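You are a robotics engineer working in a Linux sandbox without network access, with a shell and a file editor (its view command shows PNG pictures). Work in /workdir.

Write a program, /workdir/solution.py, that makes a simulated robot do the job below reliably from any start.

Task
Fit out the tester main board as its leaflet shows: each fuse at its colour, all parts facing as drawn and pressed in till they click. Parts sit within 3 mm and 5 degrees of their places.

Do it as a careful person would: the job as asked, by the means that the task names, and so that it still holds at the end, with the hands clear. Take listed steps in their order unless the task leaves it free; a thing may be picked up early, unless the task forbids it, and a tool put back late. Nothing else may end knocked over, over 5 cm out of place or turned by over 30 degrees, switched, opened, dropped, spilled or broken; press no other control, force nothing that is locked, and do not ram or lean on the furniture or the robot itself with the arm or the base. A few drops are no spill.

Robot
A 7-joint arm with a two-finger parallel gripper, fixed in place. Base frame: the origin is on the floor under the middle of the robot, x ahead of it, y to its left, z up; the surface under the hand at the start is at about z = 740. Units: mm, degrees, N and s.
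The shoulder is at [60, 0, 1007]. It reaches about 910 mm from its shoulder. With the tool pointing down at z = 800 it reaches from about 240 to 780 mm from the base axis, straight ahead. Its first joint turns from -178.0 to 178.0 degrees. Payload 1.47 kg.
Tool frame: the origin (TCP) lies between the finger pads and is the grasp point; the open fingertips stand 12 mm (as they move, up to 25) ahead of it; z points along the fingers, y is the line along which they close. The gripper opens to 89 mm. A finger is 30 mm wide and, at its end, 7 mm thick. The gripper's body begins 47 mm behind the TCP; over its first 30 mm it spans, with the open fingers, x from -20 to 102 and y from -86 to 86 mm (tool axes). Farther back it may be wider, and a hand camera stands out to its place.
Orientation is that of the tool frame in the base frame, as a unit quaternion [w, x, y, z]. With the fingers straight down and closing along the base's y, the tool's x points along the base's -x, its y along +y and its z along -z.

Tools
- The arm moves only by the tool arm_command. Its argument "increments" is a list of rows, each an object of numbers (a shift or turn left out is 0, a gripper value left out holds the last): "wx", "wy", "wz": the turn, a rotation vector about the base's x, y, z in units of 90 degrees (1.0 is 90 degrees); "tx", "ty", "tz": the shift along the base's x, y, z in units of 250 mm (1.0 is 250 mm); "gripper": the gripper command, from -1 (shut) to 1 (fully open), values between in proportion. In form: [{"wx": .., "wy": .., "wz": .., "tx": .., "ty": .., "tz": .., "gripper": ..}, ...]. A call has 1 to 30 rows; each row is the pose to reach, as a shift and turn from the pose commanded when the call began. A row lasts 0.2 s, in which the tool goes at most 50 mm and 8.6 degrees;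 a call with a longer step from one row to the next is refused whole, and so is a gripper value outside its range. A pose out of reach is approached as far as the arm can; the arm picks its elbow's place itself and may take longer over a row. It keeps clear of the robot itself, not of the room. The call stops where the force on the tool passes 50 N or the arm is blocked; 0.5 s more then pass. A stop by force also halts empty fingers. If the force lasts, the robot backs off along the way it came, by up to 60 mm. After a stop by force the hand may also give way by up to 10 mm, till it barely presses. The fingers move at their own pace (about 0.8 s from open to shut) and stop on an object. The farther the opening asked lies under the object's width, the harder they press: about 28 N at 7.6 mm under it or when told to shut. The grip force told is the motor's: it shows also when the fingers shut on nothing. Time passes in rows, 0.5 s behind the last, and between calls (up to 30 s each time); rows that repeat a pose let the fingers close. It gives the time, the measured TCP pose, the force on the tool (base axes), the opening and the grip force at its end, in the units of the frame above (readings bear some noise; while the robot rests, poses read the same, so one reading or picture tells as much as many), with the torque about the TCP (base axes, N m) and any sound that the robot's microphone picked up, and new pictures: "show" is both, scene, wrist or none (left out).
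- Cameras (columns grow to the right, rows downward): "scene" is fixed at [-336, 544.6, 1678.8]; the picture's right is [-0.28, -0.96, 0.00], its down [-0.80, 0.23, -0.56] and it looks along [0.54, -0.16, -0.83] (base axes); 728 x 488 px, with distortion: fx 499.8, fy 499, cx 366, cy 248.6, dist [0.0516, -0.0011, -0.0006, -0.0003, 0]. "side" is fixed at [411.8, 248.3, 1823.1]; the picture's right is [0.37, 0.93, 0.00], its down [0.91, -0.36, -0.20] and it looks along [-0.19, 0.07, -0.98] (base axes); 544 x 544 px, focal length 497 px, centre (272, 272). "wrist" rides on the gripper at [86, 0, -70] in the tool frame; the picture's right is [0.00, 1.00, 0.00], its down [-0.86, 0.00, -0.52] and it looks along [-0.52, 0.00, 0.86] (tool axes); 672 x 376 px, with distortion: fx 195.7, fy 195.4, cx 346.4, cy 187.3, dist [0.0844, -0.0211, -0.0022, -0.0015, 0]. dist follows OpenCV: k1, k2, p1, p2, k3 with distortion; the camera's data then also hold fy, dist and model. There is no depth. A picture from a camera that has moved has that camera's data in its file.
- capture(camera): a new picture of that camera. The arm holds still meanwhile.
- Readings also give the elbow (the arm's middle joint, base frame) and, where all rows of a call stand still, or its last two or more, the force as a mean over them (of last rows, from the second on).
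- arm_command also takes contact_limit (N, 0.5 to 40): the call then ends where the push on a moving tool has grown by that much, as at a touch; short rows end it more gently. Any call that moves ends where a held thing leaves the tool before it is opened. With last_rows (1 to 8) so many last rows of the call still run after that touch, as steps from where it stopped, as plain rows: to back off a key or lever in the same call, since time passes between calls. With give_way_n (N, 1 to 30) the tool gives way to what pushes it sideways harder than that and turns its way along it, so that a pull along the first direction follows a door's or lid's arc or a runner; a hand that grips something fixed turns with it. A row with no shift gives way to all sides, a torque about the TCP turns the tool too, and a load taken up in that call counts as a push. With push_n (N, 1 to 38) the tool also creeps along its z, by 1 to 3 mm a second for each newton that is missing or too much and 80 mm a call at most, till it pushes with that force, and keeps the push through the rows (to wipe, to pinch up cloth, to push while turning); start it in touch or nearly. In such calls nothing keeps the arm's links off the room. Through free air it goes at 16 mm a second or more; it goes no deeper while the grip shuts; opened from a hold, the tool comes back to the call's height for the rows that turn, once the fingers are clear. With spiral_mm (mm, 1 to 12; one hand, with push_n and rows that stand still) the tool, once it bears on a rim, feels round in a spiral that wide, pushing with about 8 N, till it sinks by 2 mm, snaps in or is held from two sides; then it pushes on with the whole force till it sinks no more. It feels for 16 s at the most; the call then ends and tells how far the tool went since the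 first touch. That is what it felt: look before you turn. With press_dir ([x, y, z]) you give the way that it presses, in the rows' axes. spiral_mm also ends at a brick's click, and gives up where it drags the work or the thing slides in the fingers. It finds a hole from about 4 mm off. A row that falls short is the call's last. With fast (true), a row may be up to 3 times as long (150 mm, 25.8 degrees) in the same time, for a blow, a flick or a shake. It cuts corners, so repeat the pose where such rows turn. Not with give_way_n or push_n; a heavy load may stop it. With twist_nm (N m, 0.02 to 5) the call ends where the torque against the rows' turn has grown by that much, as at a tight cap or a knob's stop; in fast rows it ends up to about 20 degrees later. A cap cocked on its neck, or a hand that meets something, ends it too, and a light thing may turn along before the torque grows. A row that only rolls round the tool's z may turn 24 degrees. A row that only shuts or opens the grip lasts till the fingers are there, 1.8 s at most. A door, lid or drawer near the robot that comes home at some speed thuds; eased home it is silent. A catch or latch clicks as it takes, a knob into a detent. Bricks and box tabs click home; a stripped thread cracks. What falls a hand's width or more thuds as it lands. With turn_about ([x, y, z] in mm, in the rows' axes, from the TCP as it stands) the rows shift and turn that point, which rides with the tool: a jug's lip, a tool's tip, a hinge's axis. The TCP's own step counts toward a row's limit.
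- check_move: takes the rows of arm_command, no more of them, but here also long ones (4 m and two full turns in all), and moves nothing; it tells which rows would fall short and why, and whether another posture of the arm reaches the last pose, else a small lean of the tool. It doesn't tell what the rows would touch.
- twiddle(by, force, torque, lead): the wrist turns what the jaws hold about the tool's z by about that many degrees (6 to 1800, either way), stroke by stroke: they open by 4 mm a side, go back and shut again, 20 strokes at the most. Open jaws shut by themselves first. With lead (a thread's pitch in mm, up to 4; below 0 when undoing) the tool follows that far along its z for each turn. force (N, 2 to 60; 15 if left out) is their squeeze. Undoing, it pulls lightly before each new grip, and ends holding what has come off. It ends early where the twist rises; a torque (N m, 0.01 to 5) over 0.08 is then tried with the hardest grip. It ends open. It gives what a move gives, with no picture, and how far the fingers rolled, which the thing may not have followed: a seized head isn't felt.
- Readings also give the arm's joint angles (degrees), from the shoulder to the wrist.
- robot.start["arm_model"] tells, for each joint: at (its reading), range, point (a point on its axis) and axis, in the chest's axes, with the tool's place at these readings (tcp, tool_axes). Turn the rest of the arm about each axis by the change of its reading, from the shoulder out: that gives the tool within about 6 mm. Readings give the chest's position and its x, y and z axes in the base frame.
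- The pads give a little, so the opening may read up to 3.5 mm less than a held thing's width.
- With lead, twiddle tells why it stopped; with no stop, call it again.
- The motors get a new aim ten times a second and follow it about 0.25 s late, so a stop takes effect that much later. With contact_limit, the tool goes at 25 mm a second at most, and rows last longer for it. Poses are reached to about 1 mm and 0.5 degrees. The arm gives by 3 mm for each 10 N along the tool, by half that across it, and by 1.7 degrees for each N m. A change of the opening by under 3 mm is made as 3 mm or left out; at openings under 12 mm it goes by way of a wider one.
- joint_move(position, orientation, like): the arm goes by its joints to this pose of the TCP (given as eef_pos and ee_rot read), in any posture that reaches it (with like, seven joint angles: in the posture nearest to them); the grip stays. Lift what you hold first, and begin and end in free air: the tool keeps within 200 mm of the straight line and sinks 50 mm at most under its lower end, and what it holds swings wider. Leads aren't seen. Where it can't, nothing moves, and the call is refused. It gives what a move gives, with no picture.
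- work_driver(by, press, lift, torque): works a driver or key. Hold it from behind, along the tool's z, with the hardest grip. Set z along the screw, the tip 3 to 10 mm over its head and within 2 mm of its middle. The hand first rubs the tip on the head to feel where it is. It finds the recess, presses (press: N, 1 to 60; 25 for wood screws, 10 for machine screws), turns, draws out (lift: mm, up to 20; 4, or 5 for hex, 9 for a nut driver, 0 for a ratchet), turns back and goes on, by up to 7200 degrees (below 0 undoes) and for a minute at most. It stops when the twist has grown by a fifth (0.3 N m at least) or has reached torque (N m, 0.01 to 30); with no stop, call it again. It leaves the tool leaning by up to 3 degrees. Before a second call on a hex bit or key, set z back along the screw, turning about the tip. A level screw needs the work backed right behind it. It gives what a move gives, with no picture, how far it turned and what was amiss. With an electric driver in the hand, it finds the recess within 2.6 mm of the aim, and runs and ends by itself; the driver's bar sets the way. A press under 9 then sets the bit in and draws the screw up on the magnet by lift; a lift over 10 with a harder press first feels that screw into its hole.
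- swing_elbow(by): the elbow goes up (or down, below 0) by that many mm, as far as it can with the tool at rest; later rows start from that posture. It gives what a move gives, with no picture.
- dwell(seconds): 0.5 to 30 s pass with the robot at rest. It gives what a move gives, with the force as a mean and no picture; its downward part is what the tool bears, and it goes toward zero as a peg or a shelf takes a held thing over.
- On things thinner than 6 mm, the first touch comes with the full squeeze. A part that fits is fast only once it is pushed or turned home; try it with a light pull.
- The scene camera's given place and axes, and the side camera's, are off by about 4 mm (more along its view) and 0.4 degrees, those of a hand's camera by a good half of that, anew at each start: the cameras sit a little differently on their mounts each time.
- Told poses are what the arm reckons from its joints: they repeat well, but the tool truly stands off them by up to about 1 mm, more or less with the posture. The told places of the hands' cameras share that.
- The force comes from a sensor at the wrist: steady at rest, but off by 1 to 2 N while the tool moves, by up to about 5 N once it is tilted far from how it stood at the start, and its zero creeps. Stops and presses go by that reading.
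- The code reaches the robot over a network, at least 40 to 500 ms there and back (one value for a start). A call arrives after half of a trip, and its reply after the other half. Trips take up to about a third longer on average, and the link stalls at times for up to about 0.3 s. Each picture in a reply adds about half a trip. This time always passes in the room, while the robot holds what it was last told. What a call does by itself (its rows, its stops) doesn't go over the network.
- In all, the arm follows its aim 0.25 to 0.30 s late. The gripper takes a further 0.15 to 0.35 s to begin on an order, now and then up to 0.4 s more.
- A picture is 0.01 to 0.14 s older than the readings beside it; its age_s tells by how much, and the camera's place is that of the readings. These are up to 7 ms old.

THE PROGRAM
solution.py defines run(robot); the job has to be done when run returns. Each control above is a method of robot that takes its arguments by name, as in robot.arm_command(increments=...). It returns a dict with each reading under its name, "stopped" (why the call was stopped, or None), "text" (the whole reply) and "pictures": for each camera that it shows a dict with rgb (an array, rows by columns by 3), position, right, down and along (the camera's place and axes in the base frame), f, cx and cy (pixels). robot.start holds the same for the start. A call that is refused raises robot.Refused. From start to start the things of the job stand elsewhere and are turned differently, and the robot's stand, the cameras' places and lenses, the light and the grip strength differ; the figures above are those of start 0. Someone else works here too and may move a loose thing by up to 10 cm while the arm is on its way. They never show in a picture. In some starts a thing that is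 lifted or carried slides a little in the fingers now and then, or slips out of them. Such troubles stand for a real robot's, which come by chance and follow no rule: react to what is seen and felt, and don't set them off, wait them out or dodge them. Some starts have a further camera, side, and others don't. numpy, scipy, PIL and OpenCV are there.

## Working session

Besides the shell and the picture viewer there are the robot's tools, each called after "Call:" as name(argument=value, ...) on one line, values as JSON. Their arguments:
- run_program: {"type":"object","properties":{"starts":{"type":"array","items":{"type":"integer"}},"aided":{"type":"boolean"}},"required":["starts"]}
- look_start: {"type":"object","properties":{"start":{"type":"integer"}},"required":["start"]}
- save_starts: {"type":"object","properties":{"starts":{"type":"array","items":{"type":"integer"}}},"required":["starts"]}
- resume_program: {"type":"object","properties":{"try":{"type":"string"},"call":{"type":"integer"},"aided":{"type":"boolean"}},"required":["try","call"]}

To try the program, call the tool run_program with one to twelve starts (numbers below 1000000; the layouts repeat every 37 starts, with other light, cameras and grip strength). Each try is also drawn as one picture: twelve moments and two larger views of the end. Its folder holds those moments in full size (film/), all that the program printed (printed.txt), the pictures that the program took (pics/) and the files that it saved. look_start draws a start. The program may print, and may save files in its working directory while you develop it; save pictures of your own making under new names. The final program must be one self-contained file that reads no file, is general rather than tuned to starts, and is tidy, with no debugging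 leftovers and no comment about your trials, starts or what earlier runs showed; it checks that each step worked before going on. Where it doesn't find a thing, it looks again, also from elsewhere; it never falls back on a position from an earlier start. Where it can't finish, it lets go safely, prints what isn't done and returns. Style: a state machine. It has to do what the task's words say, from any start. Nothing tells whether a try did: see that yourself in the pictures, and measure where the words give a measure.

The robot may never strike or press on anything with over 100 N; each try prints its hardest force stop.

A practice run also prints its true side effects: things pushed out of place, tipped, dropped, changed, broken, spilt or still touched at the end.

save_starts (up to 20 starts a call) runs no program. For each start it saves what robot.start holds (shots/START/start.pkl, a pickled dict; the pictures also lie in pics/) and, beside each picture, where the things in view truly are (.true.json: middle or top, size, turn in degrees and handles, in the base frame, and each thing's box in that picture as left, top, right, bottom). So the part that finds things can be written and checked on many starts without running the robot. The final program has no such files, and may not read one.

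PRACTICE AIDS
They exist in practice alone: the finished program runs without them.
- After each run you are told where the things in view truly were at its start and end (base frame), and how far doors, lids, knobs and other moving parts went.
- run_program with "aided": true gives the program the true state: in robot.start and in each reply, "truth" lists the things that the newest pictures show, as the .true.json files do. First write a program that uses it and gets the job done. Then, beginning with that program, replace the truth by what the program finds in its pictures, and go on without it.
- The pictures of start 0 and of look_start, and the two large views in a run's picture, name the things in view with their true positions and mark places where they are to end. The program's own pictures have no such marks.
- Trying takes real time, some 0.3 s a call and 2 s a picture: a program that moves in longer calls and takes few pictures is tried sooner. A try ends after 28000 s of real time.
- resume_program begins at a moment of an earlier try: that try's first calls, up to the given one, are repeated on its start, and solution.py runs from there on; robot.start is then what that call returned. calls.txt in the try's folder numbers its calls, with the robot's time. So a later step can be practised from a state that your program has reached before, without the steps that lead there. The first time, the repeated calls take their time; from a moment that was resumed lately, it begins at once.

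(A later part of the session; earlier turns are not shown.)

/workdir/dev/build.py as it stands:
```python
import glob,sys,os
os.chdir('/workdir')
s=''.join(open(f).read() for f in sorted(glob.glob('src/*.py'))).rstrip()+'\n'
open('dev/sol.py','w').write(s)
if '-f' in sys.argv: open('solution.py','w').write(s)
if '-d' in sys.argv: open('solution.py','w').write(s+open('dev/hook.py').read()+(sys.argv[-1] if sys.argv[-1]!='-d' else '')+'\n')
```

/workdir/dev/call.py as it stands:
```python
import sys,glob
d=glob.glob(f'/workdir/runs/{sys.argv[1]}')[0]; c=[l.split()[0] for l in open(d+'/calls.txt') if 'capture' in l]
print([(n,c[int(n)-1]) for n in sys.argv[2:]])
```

View /tmp/a.png

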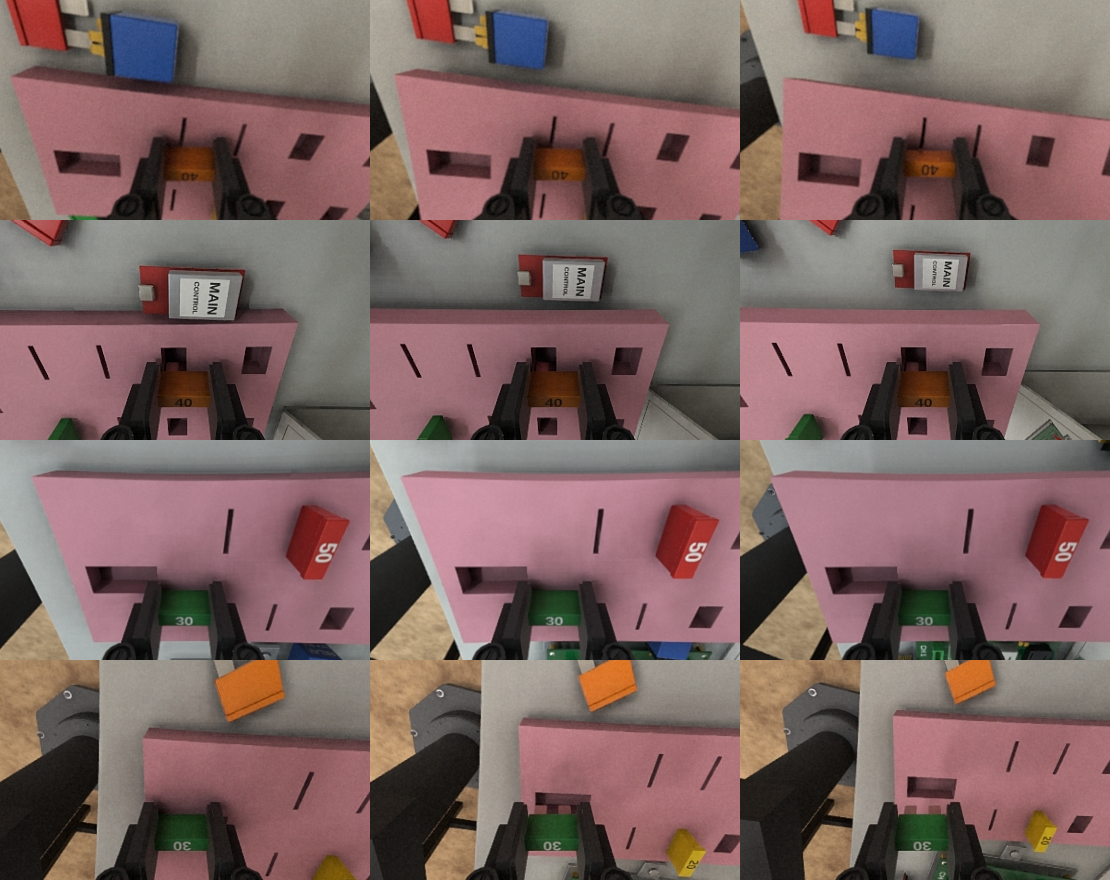

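```bash
cd /workdir && for s in 1 9 20; do n=$(grep confirm runs/022_start$s/log.txt | awk '{print $2}'); python3 dev/call.py 022_start$s $n; done; python3 dev/build.py -d '
def run(robot):
    import os
    name="022_"+os.getcwd().split("_")[-1]; n=int([l for l in open(f"/workdir/runs/{name}/log.txt") if "confirm" in l][-1].split()[1])
    j=_restore(robot,name,n); a=j.arm; p=j.part; rel=a.relief(j.scene.bodies())
    j.scene.confirm(p,a.look()); P=p.pose
    R=np.diag([-1.,1,-1])
    opts=[P@pose(about(Z,y)@R,(0,0,0.5+finger_tip(29))) for y in (90,-90)]
    g=min(opts,key=lambda T:angle_between(T,a.tool)); 
    a.line(lifted(g,25)); a.ease_to(lifted(g,-1),4); a.grip(0); _sh("shut",a,g); a.look()
    side=g[:3,1]*np.sign(g[:3,1]@(j.scene.foams[0][1]-P)[:3,3])
    pivot=P[:3,3]+21.5*side; axis=np.cross(Z,side)
    for ang in (4,8,12,16,22,28):
        T=lifted(pose(about(axis,ang),pivot)@pose(p=-pivot)@g,-4)
        a.line(T,5); _sh(ang,a,T)
        if ang==12: a.reply=robot.dwell(seconds=20); _sh("dw",a,T); a.look()
        if a.width>32.3: break
    a.look()
'
```

```text
[('20', '43')]
[('20', '42')]
[('20', '42')]
```

```bash
cd /workdir && wc -l src/*.py && ls runs | tail -20
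```

```text
   78 src/10_math.py
   42 src/15_paint.py
   26 src/16_paint.py
   94 src/20_shape.py
  105 src/22_models.py
   46 src/24_relief.py
  224 src/30_view.py
  117 src/32_bench.py
  251 src/34_parts.py
  275 src/40_arm.py
  238 src/50_plan.py
  348 src/60_job.py
 1844 total
013_start13
013_start2
014_start1
014_start10
014_start13
014_start2
015_start3
015_start5
015_start7
015_start8
016_start8
017_start8
018_start7
019_start7
020_start7
021_start7
022_start1
022_start13
022_start20
022_start9
```

```bash
cd /workdir && cat src/60_job.py
```

```text
# ---------------------------------------------------------------- the job

BOARD_HEIGHT = 754
TABLE_VIEWS = [((side * x, y, 205), 20 * (-1) ** (x // 120), 25)
               for side, y in ((1, -120), (-1, 30)) for x in range(-360, 361, 120)]
BOARD_VIEWS = [((-60, 0, 165), 90, 0), ((-60, -130, 200), 0, 45), ((60, -130, 200), 0, 45),
               ((60, 0, 165), -90, 0), ((0, 40, 170), 0, 0)]


def viewpoint(eye, yaw, lean):
    """The tool's pose that has the camera at `eye`; at yaw 0 that is on the leaflet's side of the hand."""
    R = about(Z, yaw) @ about(X, lean) @ about(Z, -90) @ np.diag([-1, 1, -1])
    return pose(R, eye - R @ LENS[:3, 3])


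def close_viewpoints(point):
    """Poses of the tool from which the camera sees a point from near by."""
    tools = np.array([viewpoint(point, yaw, lean) for yaw in range(0, 360, 30) for lean in (-10, 15, 40)])
    rays = 140 * unit(np.array([(side, -0.15, 1) for side in (-0.45, 0.45)])) @ LENS[:3, :3].T
    return np.concatenate([tools @ pose(p=-ray) for ray in rays])


def on_board(part):
    return abs(part.middle[0]) < 150 and -92 < part.middle[1] < 120


def beside(part, others):
    return any(other is not part and norm(other.middle - part.middle) < 75 for other in others)


class Job:
    """The state machine: each state is a method that gives the next state."""
    MOST_TROUBLES, MOST_SURVEYS, MOST_MOVES = 40, 8, 8

    def __init__(self, robot):
        self.robot, self.arm, self.scene = robot, Arm(robot), Scene()
        self.steps, self.suspects = list(STEPS), []
        self.plan = self.way_back = None
        self.troubles = self.setbacks = self.surveys = self.tries = self.checks = 0
        self.surveyed = self.holding = False

    def run(self):
        state = self.find_board
        while state:
            try:
                state = state()
            except (Trouble, self.robot.Refused) as trouble:
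                print(f"{state.__name__}: {trouble}")
                self.troubles, self.setbacks = self.troubles + 1, self.setbacks + 1
                state = self.recover if self.troubles < self.MOST_TROUBLES + 3 else None
        undone = [f"{len(seats)} {kind.name}" for kind in KINDS if (seats := self.scene.free_seats(kind))]
        print("Not fitted: " + ", ".join(undone) if undone else "All parts are fitted.")

    # ------------------------------------------------------------ looking

    def relief(self):
        return self.arm.relief(self.scene.bodies(*[self.plan.part] if self.holding else []))

    def tour(self, stations, shift=(0, 0, 0)):
        """Views from some stations, or from as near to each as the arm gets."""
        views, relief, changes = [], self.relief(), grid(range(-60, 240, 30), (0, -50, 50, -100, 100))
        self.arm.rise(relief)
        self.arm.grip(89)
        for eye, yaw, lean in stations:
            inward = unit((self.arm.model.shoulder - eye) * (1, 1, 0))
            tools = [viewpoint(np.add(eye, shift) + pull * inward, yaw + spin, lean) for pull, spin in changes]
            if self.arm.aim(tools, relief, abs(changes) @ (1 / 25, 1 / 100 if lean == 25 else 1 / 15)):
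                views.append(self.arm.look())
        return views

    def circle(self, point, count=3):
        """Close views of a point from different sides."""
        views, relief, tools = [], self.relief(), close_viewpoints(point)
        self.arm.rise(relief)
        self.arm.grip(89)
        while len(views) < count and len(tools) and self.arm.aim(tools, relief):
            views.append(self.arm.look())
            tools = tools[unit((tools @ LENS)[:, :3, 3] - point) @ unit(views[-1].eye - point) < 0.8]
        return views

    def find_board(self):
        """Finds the board roughly in the first pictures, else in more that the hand takes all round."""
        views = [View.of(picture, np.eye(4)) for picture in self.robot.start["pictures"].values()]
        start, axis = self.arm.tool, self.arm.model.shoulder * (1, 1, 0)
        for angle in (0, 30, -30, 60, -60, 90, -90):
            if angle:
                goal = pose(about(Z, angle), axis) @ pose(p=-axis) @ start
                self.arm.swing_to(goal, np.add(self.robot.start["joint angles"], angle * np.eye(7)[0]))
                views.append(self.arm.look())
            board = spot_board(views, BOARD_HEIGHT)
            if board is not None:
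                self.arm.use_bench(board)
                return self.survey
        print("The board was not found.")

    def settle_frames(self, views):
        """Fixes the colour balance, the camera's seat and the bench frame from the first views."""
        gain = GREY / np.median(np.concatenate([table_colours(view) for view in views]), 0)
        for view in views:
            balance(view, gain)
        board, mount, agreement = calibrate(views, slide_to_fit(views, BOARD, np.eye(4), 10))
        self.arm.use_bench(self.arm.bench @ board)
        if agreement < 0.6:
            raise Trouble("the board does not show clearly")
        self.arm.gain, self.arm.mount = gain, mount
        for view in views:
            view.camera = inv(board) @ view.camera @ mount

    def survey(self):
        """Looks over the whole bench, each time from other places, and lists the loose things anew."""
        self.surveys += 1
        if self.surveys > self.MOST_SURVEYS:
            return self.finish
        shift = about(Z, 137 * self.surveys) @ (35, 0, -15) * (self.surveys > 1)
        views = self.tour(TABLE_VIEWS + BOARD_VIEWS, shift)
        if self.arm.gain is None:
            self.settle_frames(views)
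        self.scene.start_over(views)
        self.surveyed, self.setbacks, self.suspects = True, 0, []
        return self.choose

    def examine(self):
        """Looks closely at a place where things may not be as they were thought to be."""
        point = self.suspects.pop()
        self.scene.revise(self.circle(point), point)
        return self.choose

    # ------------------------------------------------------------ deciding

    def next_plan(self, due):
        """The first good plan for the parts on the board and those that are due, else the best one."""
        loose = [part for part in self.scene.loose() if part.moves < self.MOST_MOVES]
        seats = {part: self.scene.open_seats(part) for part in due}
        planners = [Planner(self.arm, self.scene, part, True) for part in loose if on_board(part)]
        planners += [Planner(self.arm, self.scene, part) for part in loose if seats.get(part) and not on_board(part)]
        best = None
        for planner in planners:
            best = best_plan([best, planner.find_picks().plan(seats.get(planner.part, []))])
            if best and best.score > -1.5:
                return best
        if not best or best.score < -6:
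            neighbours = [part for part in loose if part.moves < 2 and beside(part, [each.part for each in planners])]
            best = best_plan([best] + [planner.fetching() for planner in planners] + [
                Planner(self.arm, self.scene, part, True).find_picks().shifting(8) for part in neighbours])
        return best

    def choose(self):
        """Picks the next thing to do, going by the leaflet's steps."""
        if self.troubles >= self.MOST_TROUBLES:
            return self.finish
        if self.suspects:
            return self.examine
        lost = any(self.scene.missing(kind) > 0 for step in self.steps for kind in step)
        if lost and not self.surveyed or self.setbacks >= 3:
            return self.survey
        while self.steps and not any(map(self.scene.free_seats, self.steps[0])):
            self.steps.pop(0)
        if not self.steps:
            return self.check
        self.plan = self.next_plan([part for part in self.scene.loose() if part.kind in self.steps[0]])
        if not self.plan:
            self.tries += 1
            if self.tries < 3:
                return self.survey
            self.steps, self.tries = self.steps[1:], 0
        elif self.plan.part.doubtful:
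            self.suspects.append(self.plan.part.middle)
            self.plan.part.examined = True
        else:
            return self.approach
        return self.choose

    # ------------------------------------------------------------ handling a part

    def approach(self):
        """Goes over the part and makes sure that it still lies there."""
        arm, part, grasp, relief = self.arm, self.plan.part, self.plan.grasp, self.relief()
        part.failed_grasps.append(part.pose @ grasp["pose"])
        arm.rise(relief)
        arm.grip(grasp["opening"])
        if not arm.travel(arm.over(backed(part.pose @ grasp["pose"]), relief), self.plan.pick_posture, relief):
            self.setbacks += 0.5
            return self.choose
        before = part.pose
        if not self.scene.confirm(part, arm.look()):
            self.suspects.append(part.middle)
            part.failed_grasps.pop()
            self.setbacks += 0.5
            return self.choose
        if norm((part.pose - before)[:3, 3]) > 2.5 or angle_between(part.pose, before) > 6:
            part.failed_grasps.pop()
            return self.choose
        return self.pick

    def pick(self):
        arm, part, grasp = self.arm, self.plan.part, self.plan.grasp
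        tool = part.pose @ grasp["pose"]
        if arm.ease_to(tool, 4) > 2.5:
            raise Trouble(f"the fingers met something on their way to the {part.kind.name}")
        arm.grip(0)
        if arm.width < 4:
            raise Trouble(f"the fingers missed the {part.kind.name}")
        grasp["pose"] = inv(part.pose) @ arm.tool
        self.way_back = Plan(part, grasp, part.pose, None, (arm.joints, arm.joints))
        self.holding, self.surveyed, self.tries, part.moves = True, False, 0, part.moves + 1
        arm.load = apply(inv(grasp["pose"]), part.shape.skin(4.5)[0])
        if arm.line(backed(arm.tool), 12):
            raise Trouble(f"the {part.kind.name} did not come up")
        if abs(arm.width - grasp["width"] + 0.3) < 2 or np.isnan(grasp["width"]):
            return self.carry
        grasp["width"] = np.nan
        self.plan = Planner(arm, self.scene, part).holding(self.plan).shifting() or self.way_back
        return self.carry

    def carry(self):
        plan, relief = self.plan, self.relief()
        if not self.arm.travel(self.arm.over(backed(plan.goal @ plan.grasp["pose"]), relief), plan.place_posture, relief):
            raise Trouble(f"there is no way to carry the {plan.part.kind.name}")
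        return self.set_down if np.isnan(plan.grasp["width"]) or plan is self.way_back else self.align

    def align(self):
        """Sees how the part sits in the fingers and, over a seat, just where the board is."""
        arm, plan, part = self.arm, self.plan, self.plan.part
        view, tool = arm.look(fingers_hidden=False), arm.tool
        bodies = self.scene.bodies(part) + [(finger_shape(round(arm.width)), tool)]
        expected = tool @ inv(plan.grasp["pose"])
        fit = fit_in_hand(part.kind, view, bodies, expected, tool)
        if fit.quality < 0.6 * part.kind.believable:
            if plan.seat is not None:
                raise Trouble(f"the {part.kind.name} does not show in the fingers")
            self.suspects.append(plan.goal[:3, 3])
            return self.set_down
        grasp = inv(fit.pose) @ tool
        slid = norm((grasp - plan.grasp["pose"])[:3, 3]) > 3 or angle_between(grasp, plan.grasp["pose"]) > 7
        plan.grasp["pose"], arm.load = grasp, apply(inv(grasp), part.shape.skin(4.5)[0])
        if slid:
            self.tries += 1
            planner = Planner(arm, self.scene, part, True).holding(plan)
            self.plan = self.tries < 4 and planner.plan([] if plan.seat is None else [plan.seat]) or self.way_back
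            return self.carry
        if plan.seat is None:
            return self.set_down
        patch = view.patch(plan.seat[:3, 3], 100, 1.2).against(bodies + [(part.shape, fit.pose)])
        self.offset = align_edges(BOARD, [patch], np.eye(4), FREE[:2], (2, 2))[0]
        return self.insert

    def insert(self):
        arm, plan, part = self.arm, self.plan, self.plan.part
        home = self.offset @ plan.goal @ plan.grasp["pose"]
        pins = -part.shape.bounds[0, 2]
        if arm.ease_to(lifted(home, pins + 3), 4, Z) > 4:
            raise Trouble(f"something is in the way of the {part.kind.name}")
        arm.line(lifted(home, pins + 2))
        clicked = arm.push_down(home, 24)
        if not clicked and (arm.tool - home)[2, 3] > pins - 3:
            clicked = arm.feel_in()
        if clicked or (arm.tool - home)[2, 3] < pins - 3:
            self.release()
            if not clicked:
                return self.press
            part.seat, self.setbacks = plan.seat, 0
            return self.choose
        self.tries += 1
        if self.tries > 2:
            raise Trouble(f"the {part.kind.name} does not go in")
        if arm.line(lifted(arm.tool, 30), 12):
            raise Trouble(f"the {part.kind.name} did not come up")
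        return self.align

    def press(self):
        """Presses a part home with the shut fingers."""
        arm, part, seat, relief = self.arm, self.plan.part, self.plan.seat, self.relief()
        arm.grip(0)
        top = seat[:3, 3] + (part.shape.bounds[1, 2] + finger_tip(0)) * Z
        arm.aim(np.array([pose(about(Z, yaw) @ np.diag([-1, 1, -1]), top) for yaw in (0, 180)]), relief)
        goal = pose(arm.tool[:3, :3], top)
        arm.ease_to(lifted(goal, 4), 4)
        if arm.push_down(goal, 34) or arm.at(goal, 1.5):
            part.seat = seat
        else:
            self.suspects.append(part.middle)
        arm.line(lifted(arm.tool, 30), 12)
        return self.choose

    def set_down(self):
        plan = self.plan
        left = self.arm.ease_to(lifted(plan.goal @ plan.grasp["pose"], -4), 3)
        if left > 12 and plan is not self.way_back:
            raise Trouble(f"something is in the way of the {plan.part.kind.name}")
        self.release()
        if np.isnan(plan.grasp["width"]) or plan is self.way_back:
            self.suspects.append(plan.part.middle)
        return self.choose

    def release(self):
        """Lets go of the part at the plan's goal and draws the hand away."""
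        arm, plan = self.arm, self.plan
        arm.grip(max(plan.grasp["span"], arm.width) + Planner.RELEASE)
        self.holding, self.tries, arm.load = False, 0, arm.load[:0]
        self.scene.put(plan.part, plan.goal)
        if arm.line(backed(arm.tool), 8) or arm.rise(self.relief()):
            raise Trouble("stopped while drawing the hand away")

    def recover(self):
        """Takes a held part back to where it lay; otherwise draws the hand away, to look at the place."""
        arm, place = self.arm, self.arm.tool[:3, 3] * (1, 1, 0)
        if self.holding and arm.width > 4:
            self.suspects.append(self.plan.goal[:3, 3])
            if self.plan is not self.way_back:
                self.plan = self.way_back
                return self.carry
            arm.ease_to(lifted(arm.tool, TABLE - arm.tool[2, 3]), 3)
        if self.holding:
            self.scene.parts.remove(self.plan.part)
        self.holding, arm.load = False, arm.load[:0]
        if arm.width > 4:
            arm.grip(arm.width + 6)
        arm.line(backed(arm.tool), 8)
        if not self.surveys or self.arm.gain is None:
            return self.survey
        self.suspects.append(place)
        return self.choose

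    # ------------------------------------------------------------ ending

    def check(self):
        """Looks the board over; parts that do not show in their seats count as loose again."""
        self.checks += 1
        views = self.tour(BOARD_VIEWS)
        wrong = [part for part in self.scene.parts if part.seat is not None and not self.scene.in_seat(part, views)]
        for part in wrong:
            print(f"A {part.kind.name} does not sit right.")
            part.seat = None
            self.suspects.append(part.middle)
        self.steps = list(STEPS)
        return self.choose if wrong and self.checks < 3 else self.finish

    def finish(self):
        """Takes the open hand well clear of the board."""
        self.arm.rise(self.relief())
        self.arm.grip(89)
        self.arm.line(lifted(self.arm.tool, max(0, 150 - self.arm.tool[2, 3])))


def run(robot):
    Job(robot).run()
```

```bash
cd /workdir && cat src/40_arm.py
```

```text
# ---------------------------------------------------------------- the arm

class Kinematics:
    """Forward and inverse kinematics for many postures at once, in any one frame."""
    MAST = (-100, 168, 0)
    LOWEST = (-180, -55, -180, -180, -180, -35, -180)

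    def __init__(self, start, base):
        model = start["arm_model"]
        chest = base @ pose(np.array(start["chest axes"]).T, start["chest position"])
        self.zero, self.limits = np.array(model["at"]), np.array(model["range"])
        self.points = apply(chest, np.array(model["point"]))
        self.axes = unit(np.array(model["axis"]) @ chest[:3, :3].T)
        self.tool = chest @ pose(np.array(model["tool_axes"]).T, model["tcp"])
        self.chest, self.shoulder, self.mast = chest, self.points[0], apply(chest, np.array([self.MAST]))[0]
        self.limits[:, 0] = np.maximum(self.limits[:, 0], self.LOWEST)

    def forward(self, q):
        """Tool poses, and a point on each joint's axis and its direction."""
        R = turn((q - self.zero)[..., None] * self.axes)
        links = pose(R, self.points - (R @ self.points[:, :, None])[..., 0])
        for i in range(1, 7):
            links[:, i] = links[:, i - 1] @ links[:, i]
        points = apply(links, self.points[:, None])[:, :, 0]
        return links[:, 6] @ self.tool, points, (links[..., :3, :3] @ self.axes[:, :, None])[..., 0]

    def strain(self, q):
        """How awkward postures are, and the slope of that."""
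        weight = np.array([0, 0, 1 / 60, 0, 1 / 110, 0, 1 / 250]) ** 2
        over = (q - np.clip(q, self.limits[:, 0] + 25, self.limits[:, 1] - 25)) / 15
        return (weight * q * q + over ** 2).sum(1), 2 * weight * q + over / 7.5

    def clear(self, joints, relief):
        """Whether the links, given by the points on the joints' axes, are clear of the stand's mast and the bench."""
        share = np.linspace(0, 1, 8)[:, None]
        links = np.concatenate([(1 - share) * joints[:, [a]] + share * joints[:, [b]] for a, b in ((1, 3), (3, 5), (5, 6))], 1)
        ball = 55 * unit(grid((-1, 0, 1), (-1, 0, 1), (-1, -0.01)))
        return ((norm((links - self.mast)[..., :2], axis=2) > 85).all(1)
                & (relief.gap(pose(p=links[:, [13, 14, 15, 23]]), ball, Relief.WIDE) > 5).all(1))

    def solve(self, goal, q, steps=30, relax=True):
        """Postures that reach the goals, starting from q, and whether each does."""
        for left in range(steps, -1, -1):
            tool, points, axes = self.forward(q)
            spin = rotvec(goal[..., :3, :3] @ tool[:, :3, :3].swapaxes(1, 2))
            error = np.c_[(goal[..., :3, 3] - tool[:, :3, 3]) / 300, np.radians(spin)]
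            if left == 0:
                return q, norm(error, axis=1) < 2e-3
            Jt = np.concatenate([np.cross(axes, tool[:, None, :3, 3] - points) / 300, axes], 2)
            J = Jt.swapaxes(1, 2)
            ease = np.clip(-150 * self.strain(q)[1], -10, 10) * (relax and left > 6)
            ease = np.radians(ease)[..., None]
            step = ease + Jt @ np.linalg.solve(J @ Jt + 1e-3 * np.eye(6), error[..., None] - J @ ease)
            step = np.degrees(step[..., 0])
            step /= np.maximum(1, abs(step).max(1, keepdims=True) / 25)
            q = np.clip(q + step, self.limits[:, 0] + 5, self.limits[:, 1] - 5)

    def postures(self, goals):
        """Several postures for each goal, and their strain (infinite where one fails)."""
        seeds = np.array([[swing, 0, -swing, 90, twist, 60, roll] for roll in (-110, 0, 110)
                          for swing, twist in ((0, 0), (-25, 50), (25, -50))], float)
        wrist = (goals[:, :3, 3] - 200 * goals[:, :3, 2] - self.shoulder) @ self.chest[:3, :3]
        q = np.tile(seeds, (len(goals), 1, 1))
        q[..., 0] += np.degrees(np.arctan2(wrist[:, 1], wrist[:, 0]))[:, None]
        q, ok = self.solve(np.repeat(goals, len(seeds), 0), q.reshape(-1, 7))
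        strain = np.where(ok, self.strain(q)[0], np.inf)
        return q.reshape(len(goals), -1, 7), strain.reshape(len(goals), -1)


@lru_cache(None)
def finger_points(width, opening):
    """Points on the space that the fingers' ends sweep as they shut from an opening to a width."""
    tip, inner, outer = finger_tip(width), width / 2 + 0.8, opening / 2
    pieces = (((-15.5, 15.5), (inner, outer + 7), (tip - 30, tip)),
              ((-10, 10), (outer + 7, outer + 15), (tip - 30, tip - 9)))
    shape = Shape(*[box("black", x, side * np.array(y), z) for x, y, z in pieces for side in (-1, 1)])
    return np.concatenate([shape.wire(5)[0], shape.corners.reshape(-1, 3)])


@lru_cache(None)
def body_points(opening):
    """Points on the rest of the hand."""
    links = finger_shape(opening)
    points = np.concatenate([PALM.skin(22)[0], PALM.wire(22)[0], PALM.corners.reshape(-1, 3),
                             links.corners.reshape(-1, 3), links.wire(20)[0]])
    points = points[points[:, 2] < -12]
    return points[np.unique(np.round(points / 9), axis=0, return_index=True)[1]]


def way_out(tools):
    """The steepest way up that open fingers can take without brushing what stands between them."""
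    return unit(Z - tools[..., 2, 1, None] * tools[..., :3, 1])


def backed(tools, distance=25):
    return pose(p=distance * way_out(tools)) @ tools


class Trouble(Exception):
    """A step did not go as planned."""


class Arm:
    """The robot, commanded in the bench frame."""
    CRUISE = 48

    def __init__(self, robot):
        self.robot, self.reply = robot, robot.start
        self.mount, self.gain, self.bias, self.load = np.eye(4), None, np.zeros(3), np.zeros((0, 3))
        self.refused = np.zeros((0, 7))
        self.use_bench(np.eye(4))

    def use_bench(self, bench):
        self.bench, self.model = bench, Kinematics(self.robot.start, inv(bench))
        column = Shape(box("white", span(0, 170), span(0, 170), (-300, 70)))
        self.column = column, pose(self.model.chest[:3, :3], self.model.shoulder)

    def relief(self, bodies):
        """All that the arm has to keep clear of, given the bodies on the bench."""
        return Relief(bodies + [(SURROUNDINGS, np.eye(4)), self.column])

    @property
    def tool(self):
        rotation = Rotation.from_quat(np.roll(self.reply["ee_rot"], -1))
        return inv(self.bench) @ pose(rotation.as_matrix(), self.reply["eef_pos"] + self.bias)

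    @property
    def joints(self):
        return np.array(self.reply["joint angles"])

    @property
    def width(self):
        return self.reply["grip_width"]

    @property
    def outline(self):
        """Points on the hand and on what it holds."""
        opening = round(self.width)
        return np.concatenate([finger_points(opening, opening), body_points(opening), self.load])

    def look(self, fingers_hidden=True):
        """A new view from the hand's camera, whose place also corrects the told place of the tool."""
        view = View.of(self.robot.capture(camera="wrist")["pictures"]["wrist"], inv(self.bench))
        self.bias = self.bias + self.bench[:3, :3] @ (view.camera @ inv(LENS) - self.tool)[:3, 3]
        view.camera = view.camera @ self.mount
        view.hide_hand(self.width if fingers_hidden else None, inv(LENS @ self.mount))
        if self.gain is not None:
            balance(view, self.gain)
        return view

    def command(self, rows, **options):
        self.reply = self.robot.arm_command(increments=rows, **options)
        return self.reply["stopped"]

    def grip(self, opening):
        self.command([{"gripper": float(np.clip(opening / 44.4 - 1, -1, 1))}])

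    def line(self, goal, step=35, **options):
        """Moves straight; gives the reason if the robot stopped on the way."""
        shift = self.bench[:3, :3] @ (goal - self.tool)[:3, 3]
        spin = self.bench[:3, :3] @ rotvec(goal[:3, :3] @ self.tool[:3, :3].T)
        count = int(min(max(norm(shift) / step, norm(spin) / 8), 29)) + 1
        rows = np.outer(np.arange(1, count + 1) / count, np.r_[shift / 250, spin / 90]).tolist()
        return self.command([dict(zip(("tx", "ty", "tz", "wx", "wy", "wz"), row)) for row in rows], **options)

    def ease_to(self, goal, force, way=None):
        """Comes down on a pose, along the fingers' way out unless told another, till it touches with a force.

        Gives the distance that is left.
        """
        entry = backed(goal) if way is None else pose(p=12 * way) @ goal
        if entry[2, 3] > self.tool[2, 3] - 3 or not self.line(entry, contact_limit=force + 2):
            self.line(goal, 6, contact_limit=force)
        return norm((goal - self.tool)[:3, 3])

    def clicked(self):
        heard = [line for line in self.reply["text"].splitlines() if line.startswith("heard")]
        return any("snap" in line or "click" in line for line in heard)

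    def push_down(self, home, force):
        """Pushes straight down to a pose until it takes a force, then eases off; tells whether it clicked."""
        goal = lifted(home, -1.5 - force / 3)
        stopped, clicked = self.line(goal, 1.2, contact_limit=force), self.clicked()
        if not stopped:
            self.line(lifted(self.tool, (self.tool - goal)[2, 3]))
        return clicked

    def feel_in(self):
        """Feels round for the slots under what is held and pushes it in; tells whether it clicked."""
        self.command([{"tz": 0.0}] * 4, push_n=20, spiral_mm=2.5, press_dir=[0, 0, -1])
        return self.clicked()

    def at(self, goal, tolerance=2.5):
        return norm((goal - self.tool)[:3, 3]) < tolerance and angle_between(goal, self.tool) < tolerance

    def over(self, T, relief, outline=None):
        """The lowest pose straight over T that is well clear of everything."""
        outline = self.outline if outline is None else outline
        lowest = apply(T, outline)[:, 2].min()
        return lifted(T, max(0, self.CRUISE - lowest, 12 - relief.gap(T, outline, Relief.WIDE)))

    def rise(self, relief):
        goal = self.over(self.tool, relief)
        if not self.at(goal, 4):
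            return self.line(goal, 20)

    def postures(self, goals, relief):
        """Several postures for each goal, and their strain (infinite where one fails or collides)."""
        q, strain = self.model.postures(goals)
        clear = self.model.clear(self.model.forward(q.reshape(-1, 7))[1], relief).reshape(strain.shape)
        clear &= (abs(q[:, :, None] - self.refused).max(3) > 15).all(2)
        return q, np.where(clear, strain, np.inf)

    def routes(self, goal, posture):
        """Lists of postures to pass through on the way to a goal, the most direct first."""
        yield posture[None]
        for rise, shares in itertools.product((0, 25, 55, 90, 140, 200), ([0.5], [0, 1], [0.33, 0.67], [0, 0.5, 1])):
            shares = np.array(shares)[:, None]
            q = self.joints + shares * (posture - self.joints)
            places = self.tool[:3, 3] + shares * (goal - self.tool)[:3, 3] + rise * Z
            q, reached = self.model.solve(pose(self.model.forward(q)[0][:, :3, :3], places), q, 10, False)
            if reached.all():
                yield np.concatenate([q, posture[None]])

    def safe(self, route, relief, over_table):
        """Whether a route stays in free air and, if asked, keeps the tool over the table."""
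        stops = np.concatenate([self.joints[None], route])
        q = np.concatenate([np.linspace(a, b, int(abs(b - a).max() / 2.5) + 3)[1:] for a, b in zip(stops, stops[1:])])
        tools, joints, _ = self.model.forward(q)
        places, ends = tools[:, :2, 3], tools[[0, -1], :2, 3]
        low, high = np.minimum(ends.min(0) - 12, (-370, -140)), np.maximum(ends.max(0) + 12, (360, 170))
        if over_table and ((places < low) | (places > high)).any():
            return False
        lowest = apply(tools, self.outline)[..., 2].min()
        return (lowest > self.CRUISE - 14 and relief.gap(tools, self.outline, Relief.WIDE).min() > 4
                and self.model.clear(joints[len(joints) // 8:], relief).all())

    def travel(self, goal, posture, relief):
        """Goes through free air to a pose, in the posture nearest to a given one; tells whether there was a way."""
        if self.rise(relief):
            raise Trouble("stopped while lifting")
        (nearest,), (reached,) = self.model.solve(goal, posture[None], 12, False)
        routes = (route for over_table in (True, False)[len(self.load) == 0:] for route in self.routes(goal, nearest)
                  if self.safe(route, relief, over_table))
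        for route in itertools.islice(routes, 3 * int(reached)):
            if all(map(self.swing_to, [*self.model.forward(route)[0][:-1], goal], route)):
                return True
        self.refused = np.vstack([self.refused[-15:], posture])
        return False

    def swing_to(self, goal, posture):
        """Moves by the joints, unless the robot refuses."""
        goal = self.bench @ goal
        try:
            self.reply = self.robot.joint_move(
                position=(goal[:3, 3] - self.bias).tolist(), like=posture.tolist(),
                orientation=np.roll(Rotation.from_matrix(goal[:3, :3]).as_quat(), 1).tolist())
        except self.robot.Refused:
            return False
        if self.reply["stopped"]:
            raise Trouble("stopped on the way")
        return True

    def aim(self, tools, relief, costs=0):
        """Goes to the handiest of some poses, or as low over it as is safe; tells whether it could."""
        tools = np.array([self.over(T, relief) for T in tools])
        q, strain = self.postures(tools, relief)
        cost = np.where(strain < 4, strain, np.inf) + (abs(q - self.joints).max(2) / 110) ** 2 + np.reshape(costs, (-1, 1))
        for _ in range(3):
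            best = np.unravel_index(cost.argmin(), cost.shape)
            if cost[best] < np.inf and self.travel(tools[best[0]], q[best], relief):
                return True
            cost[abs(q - q[best]).max(2) < 25] = np.inf
        return False
```

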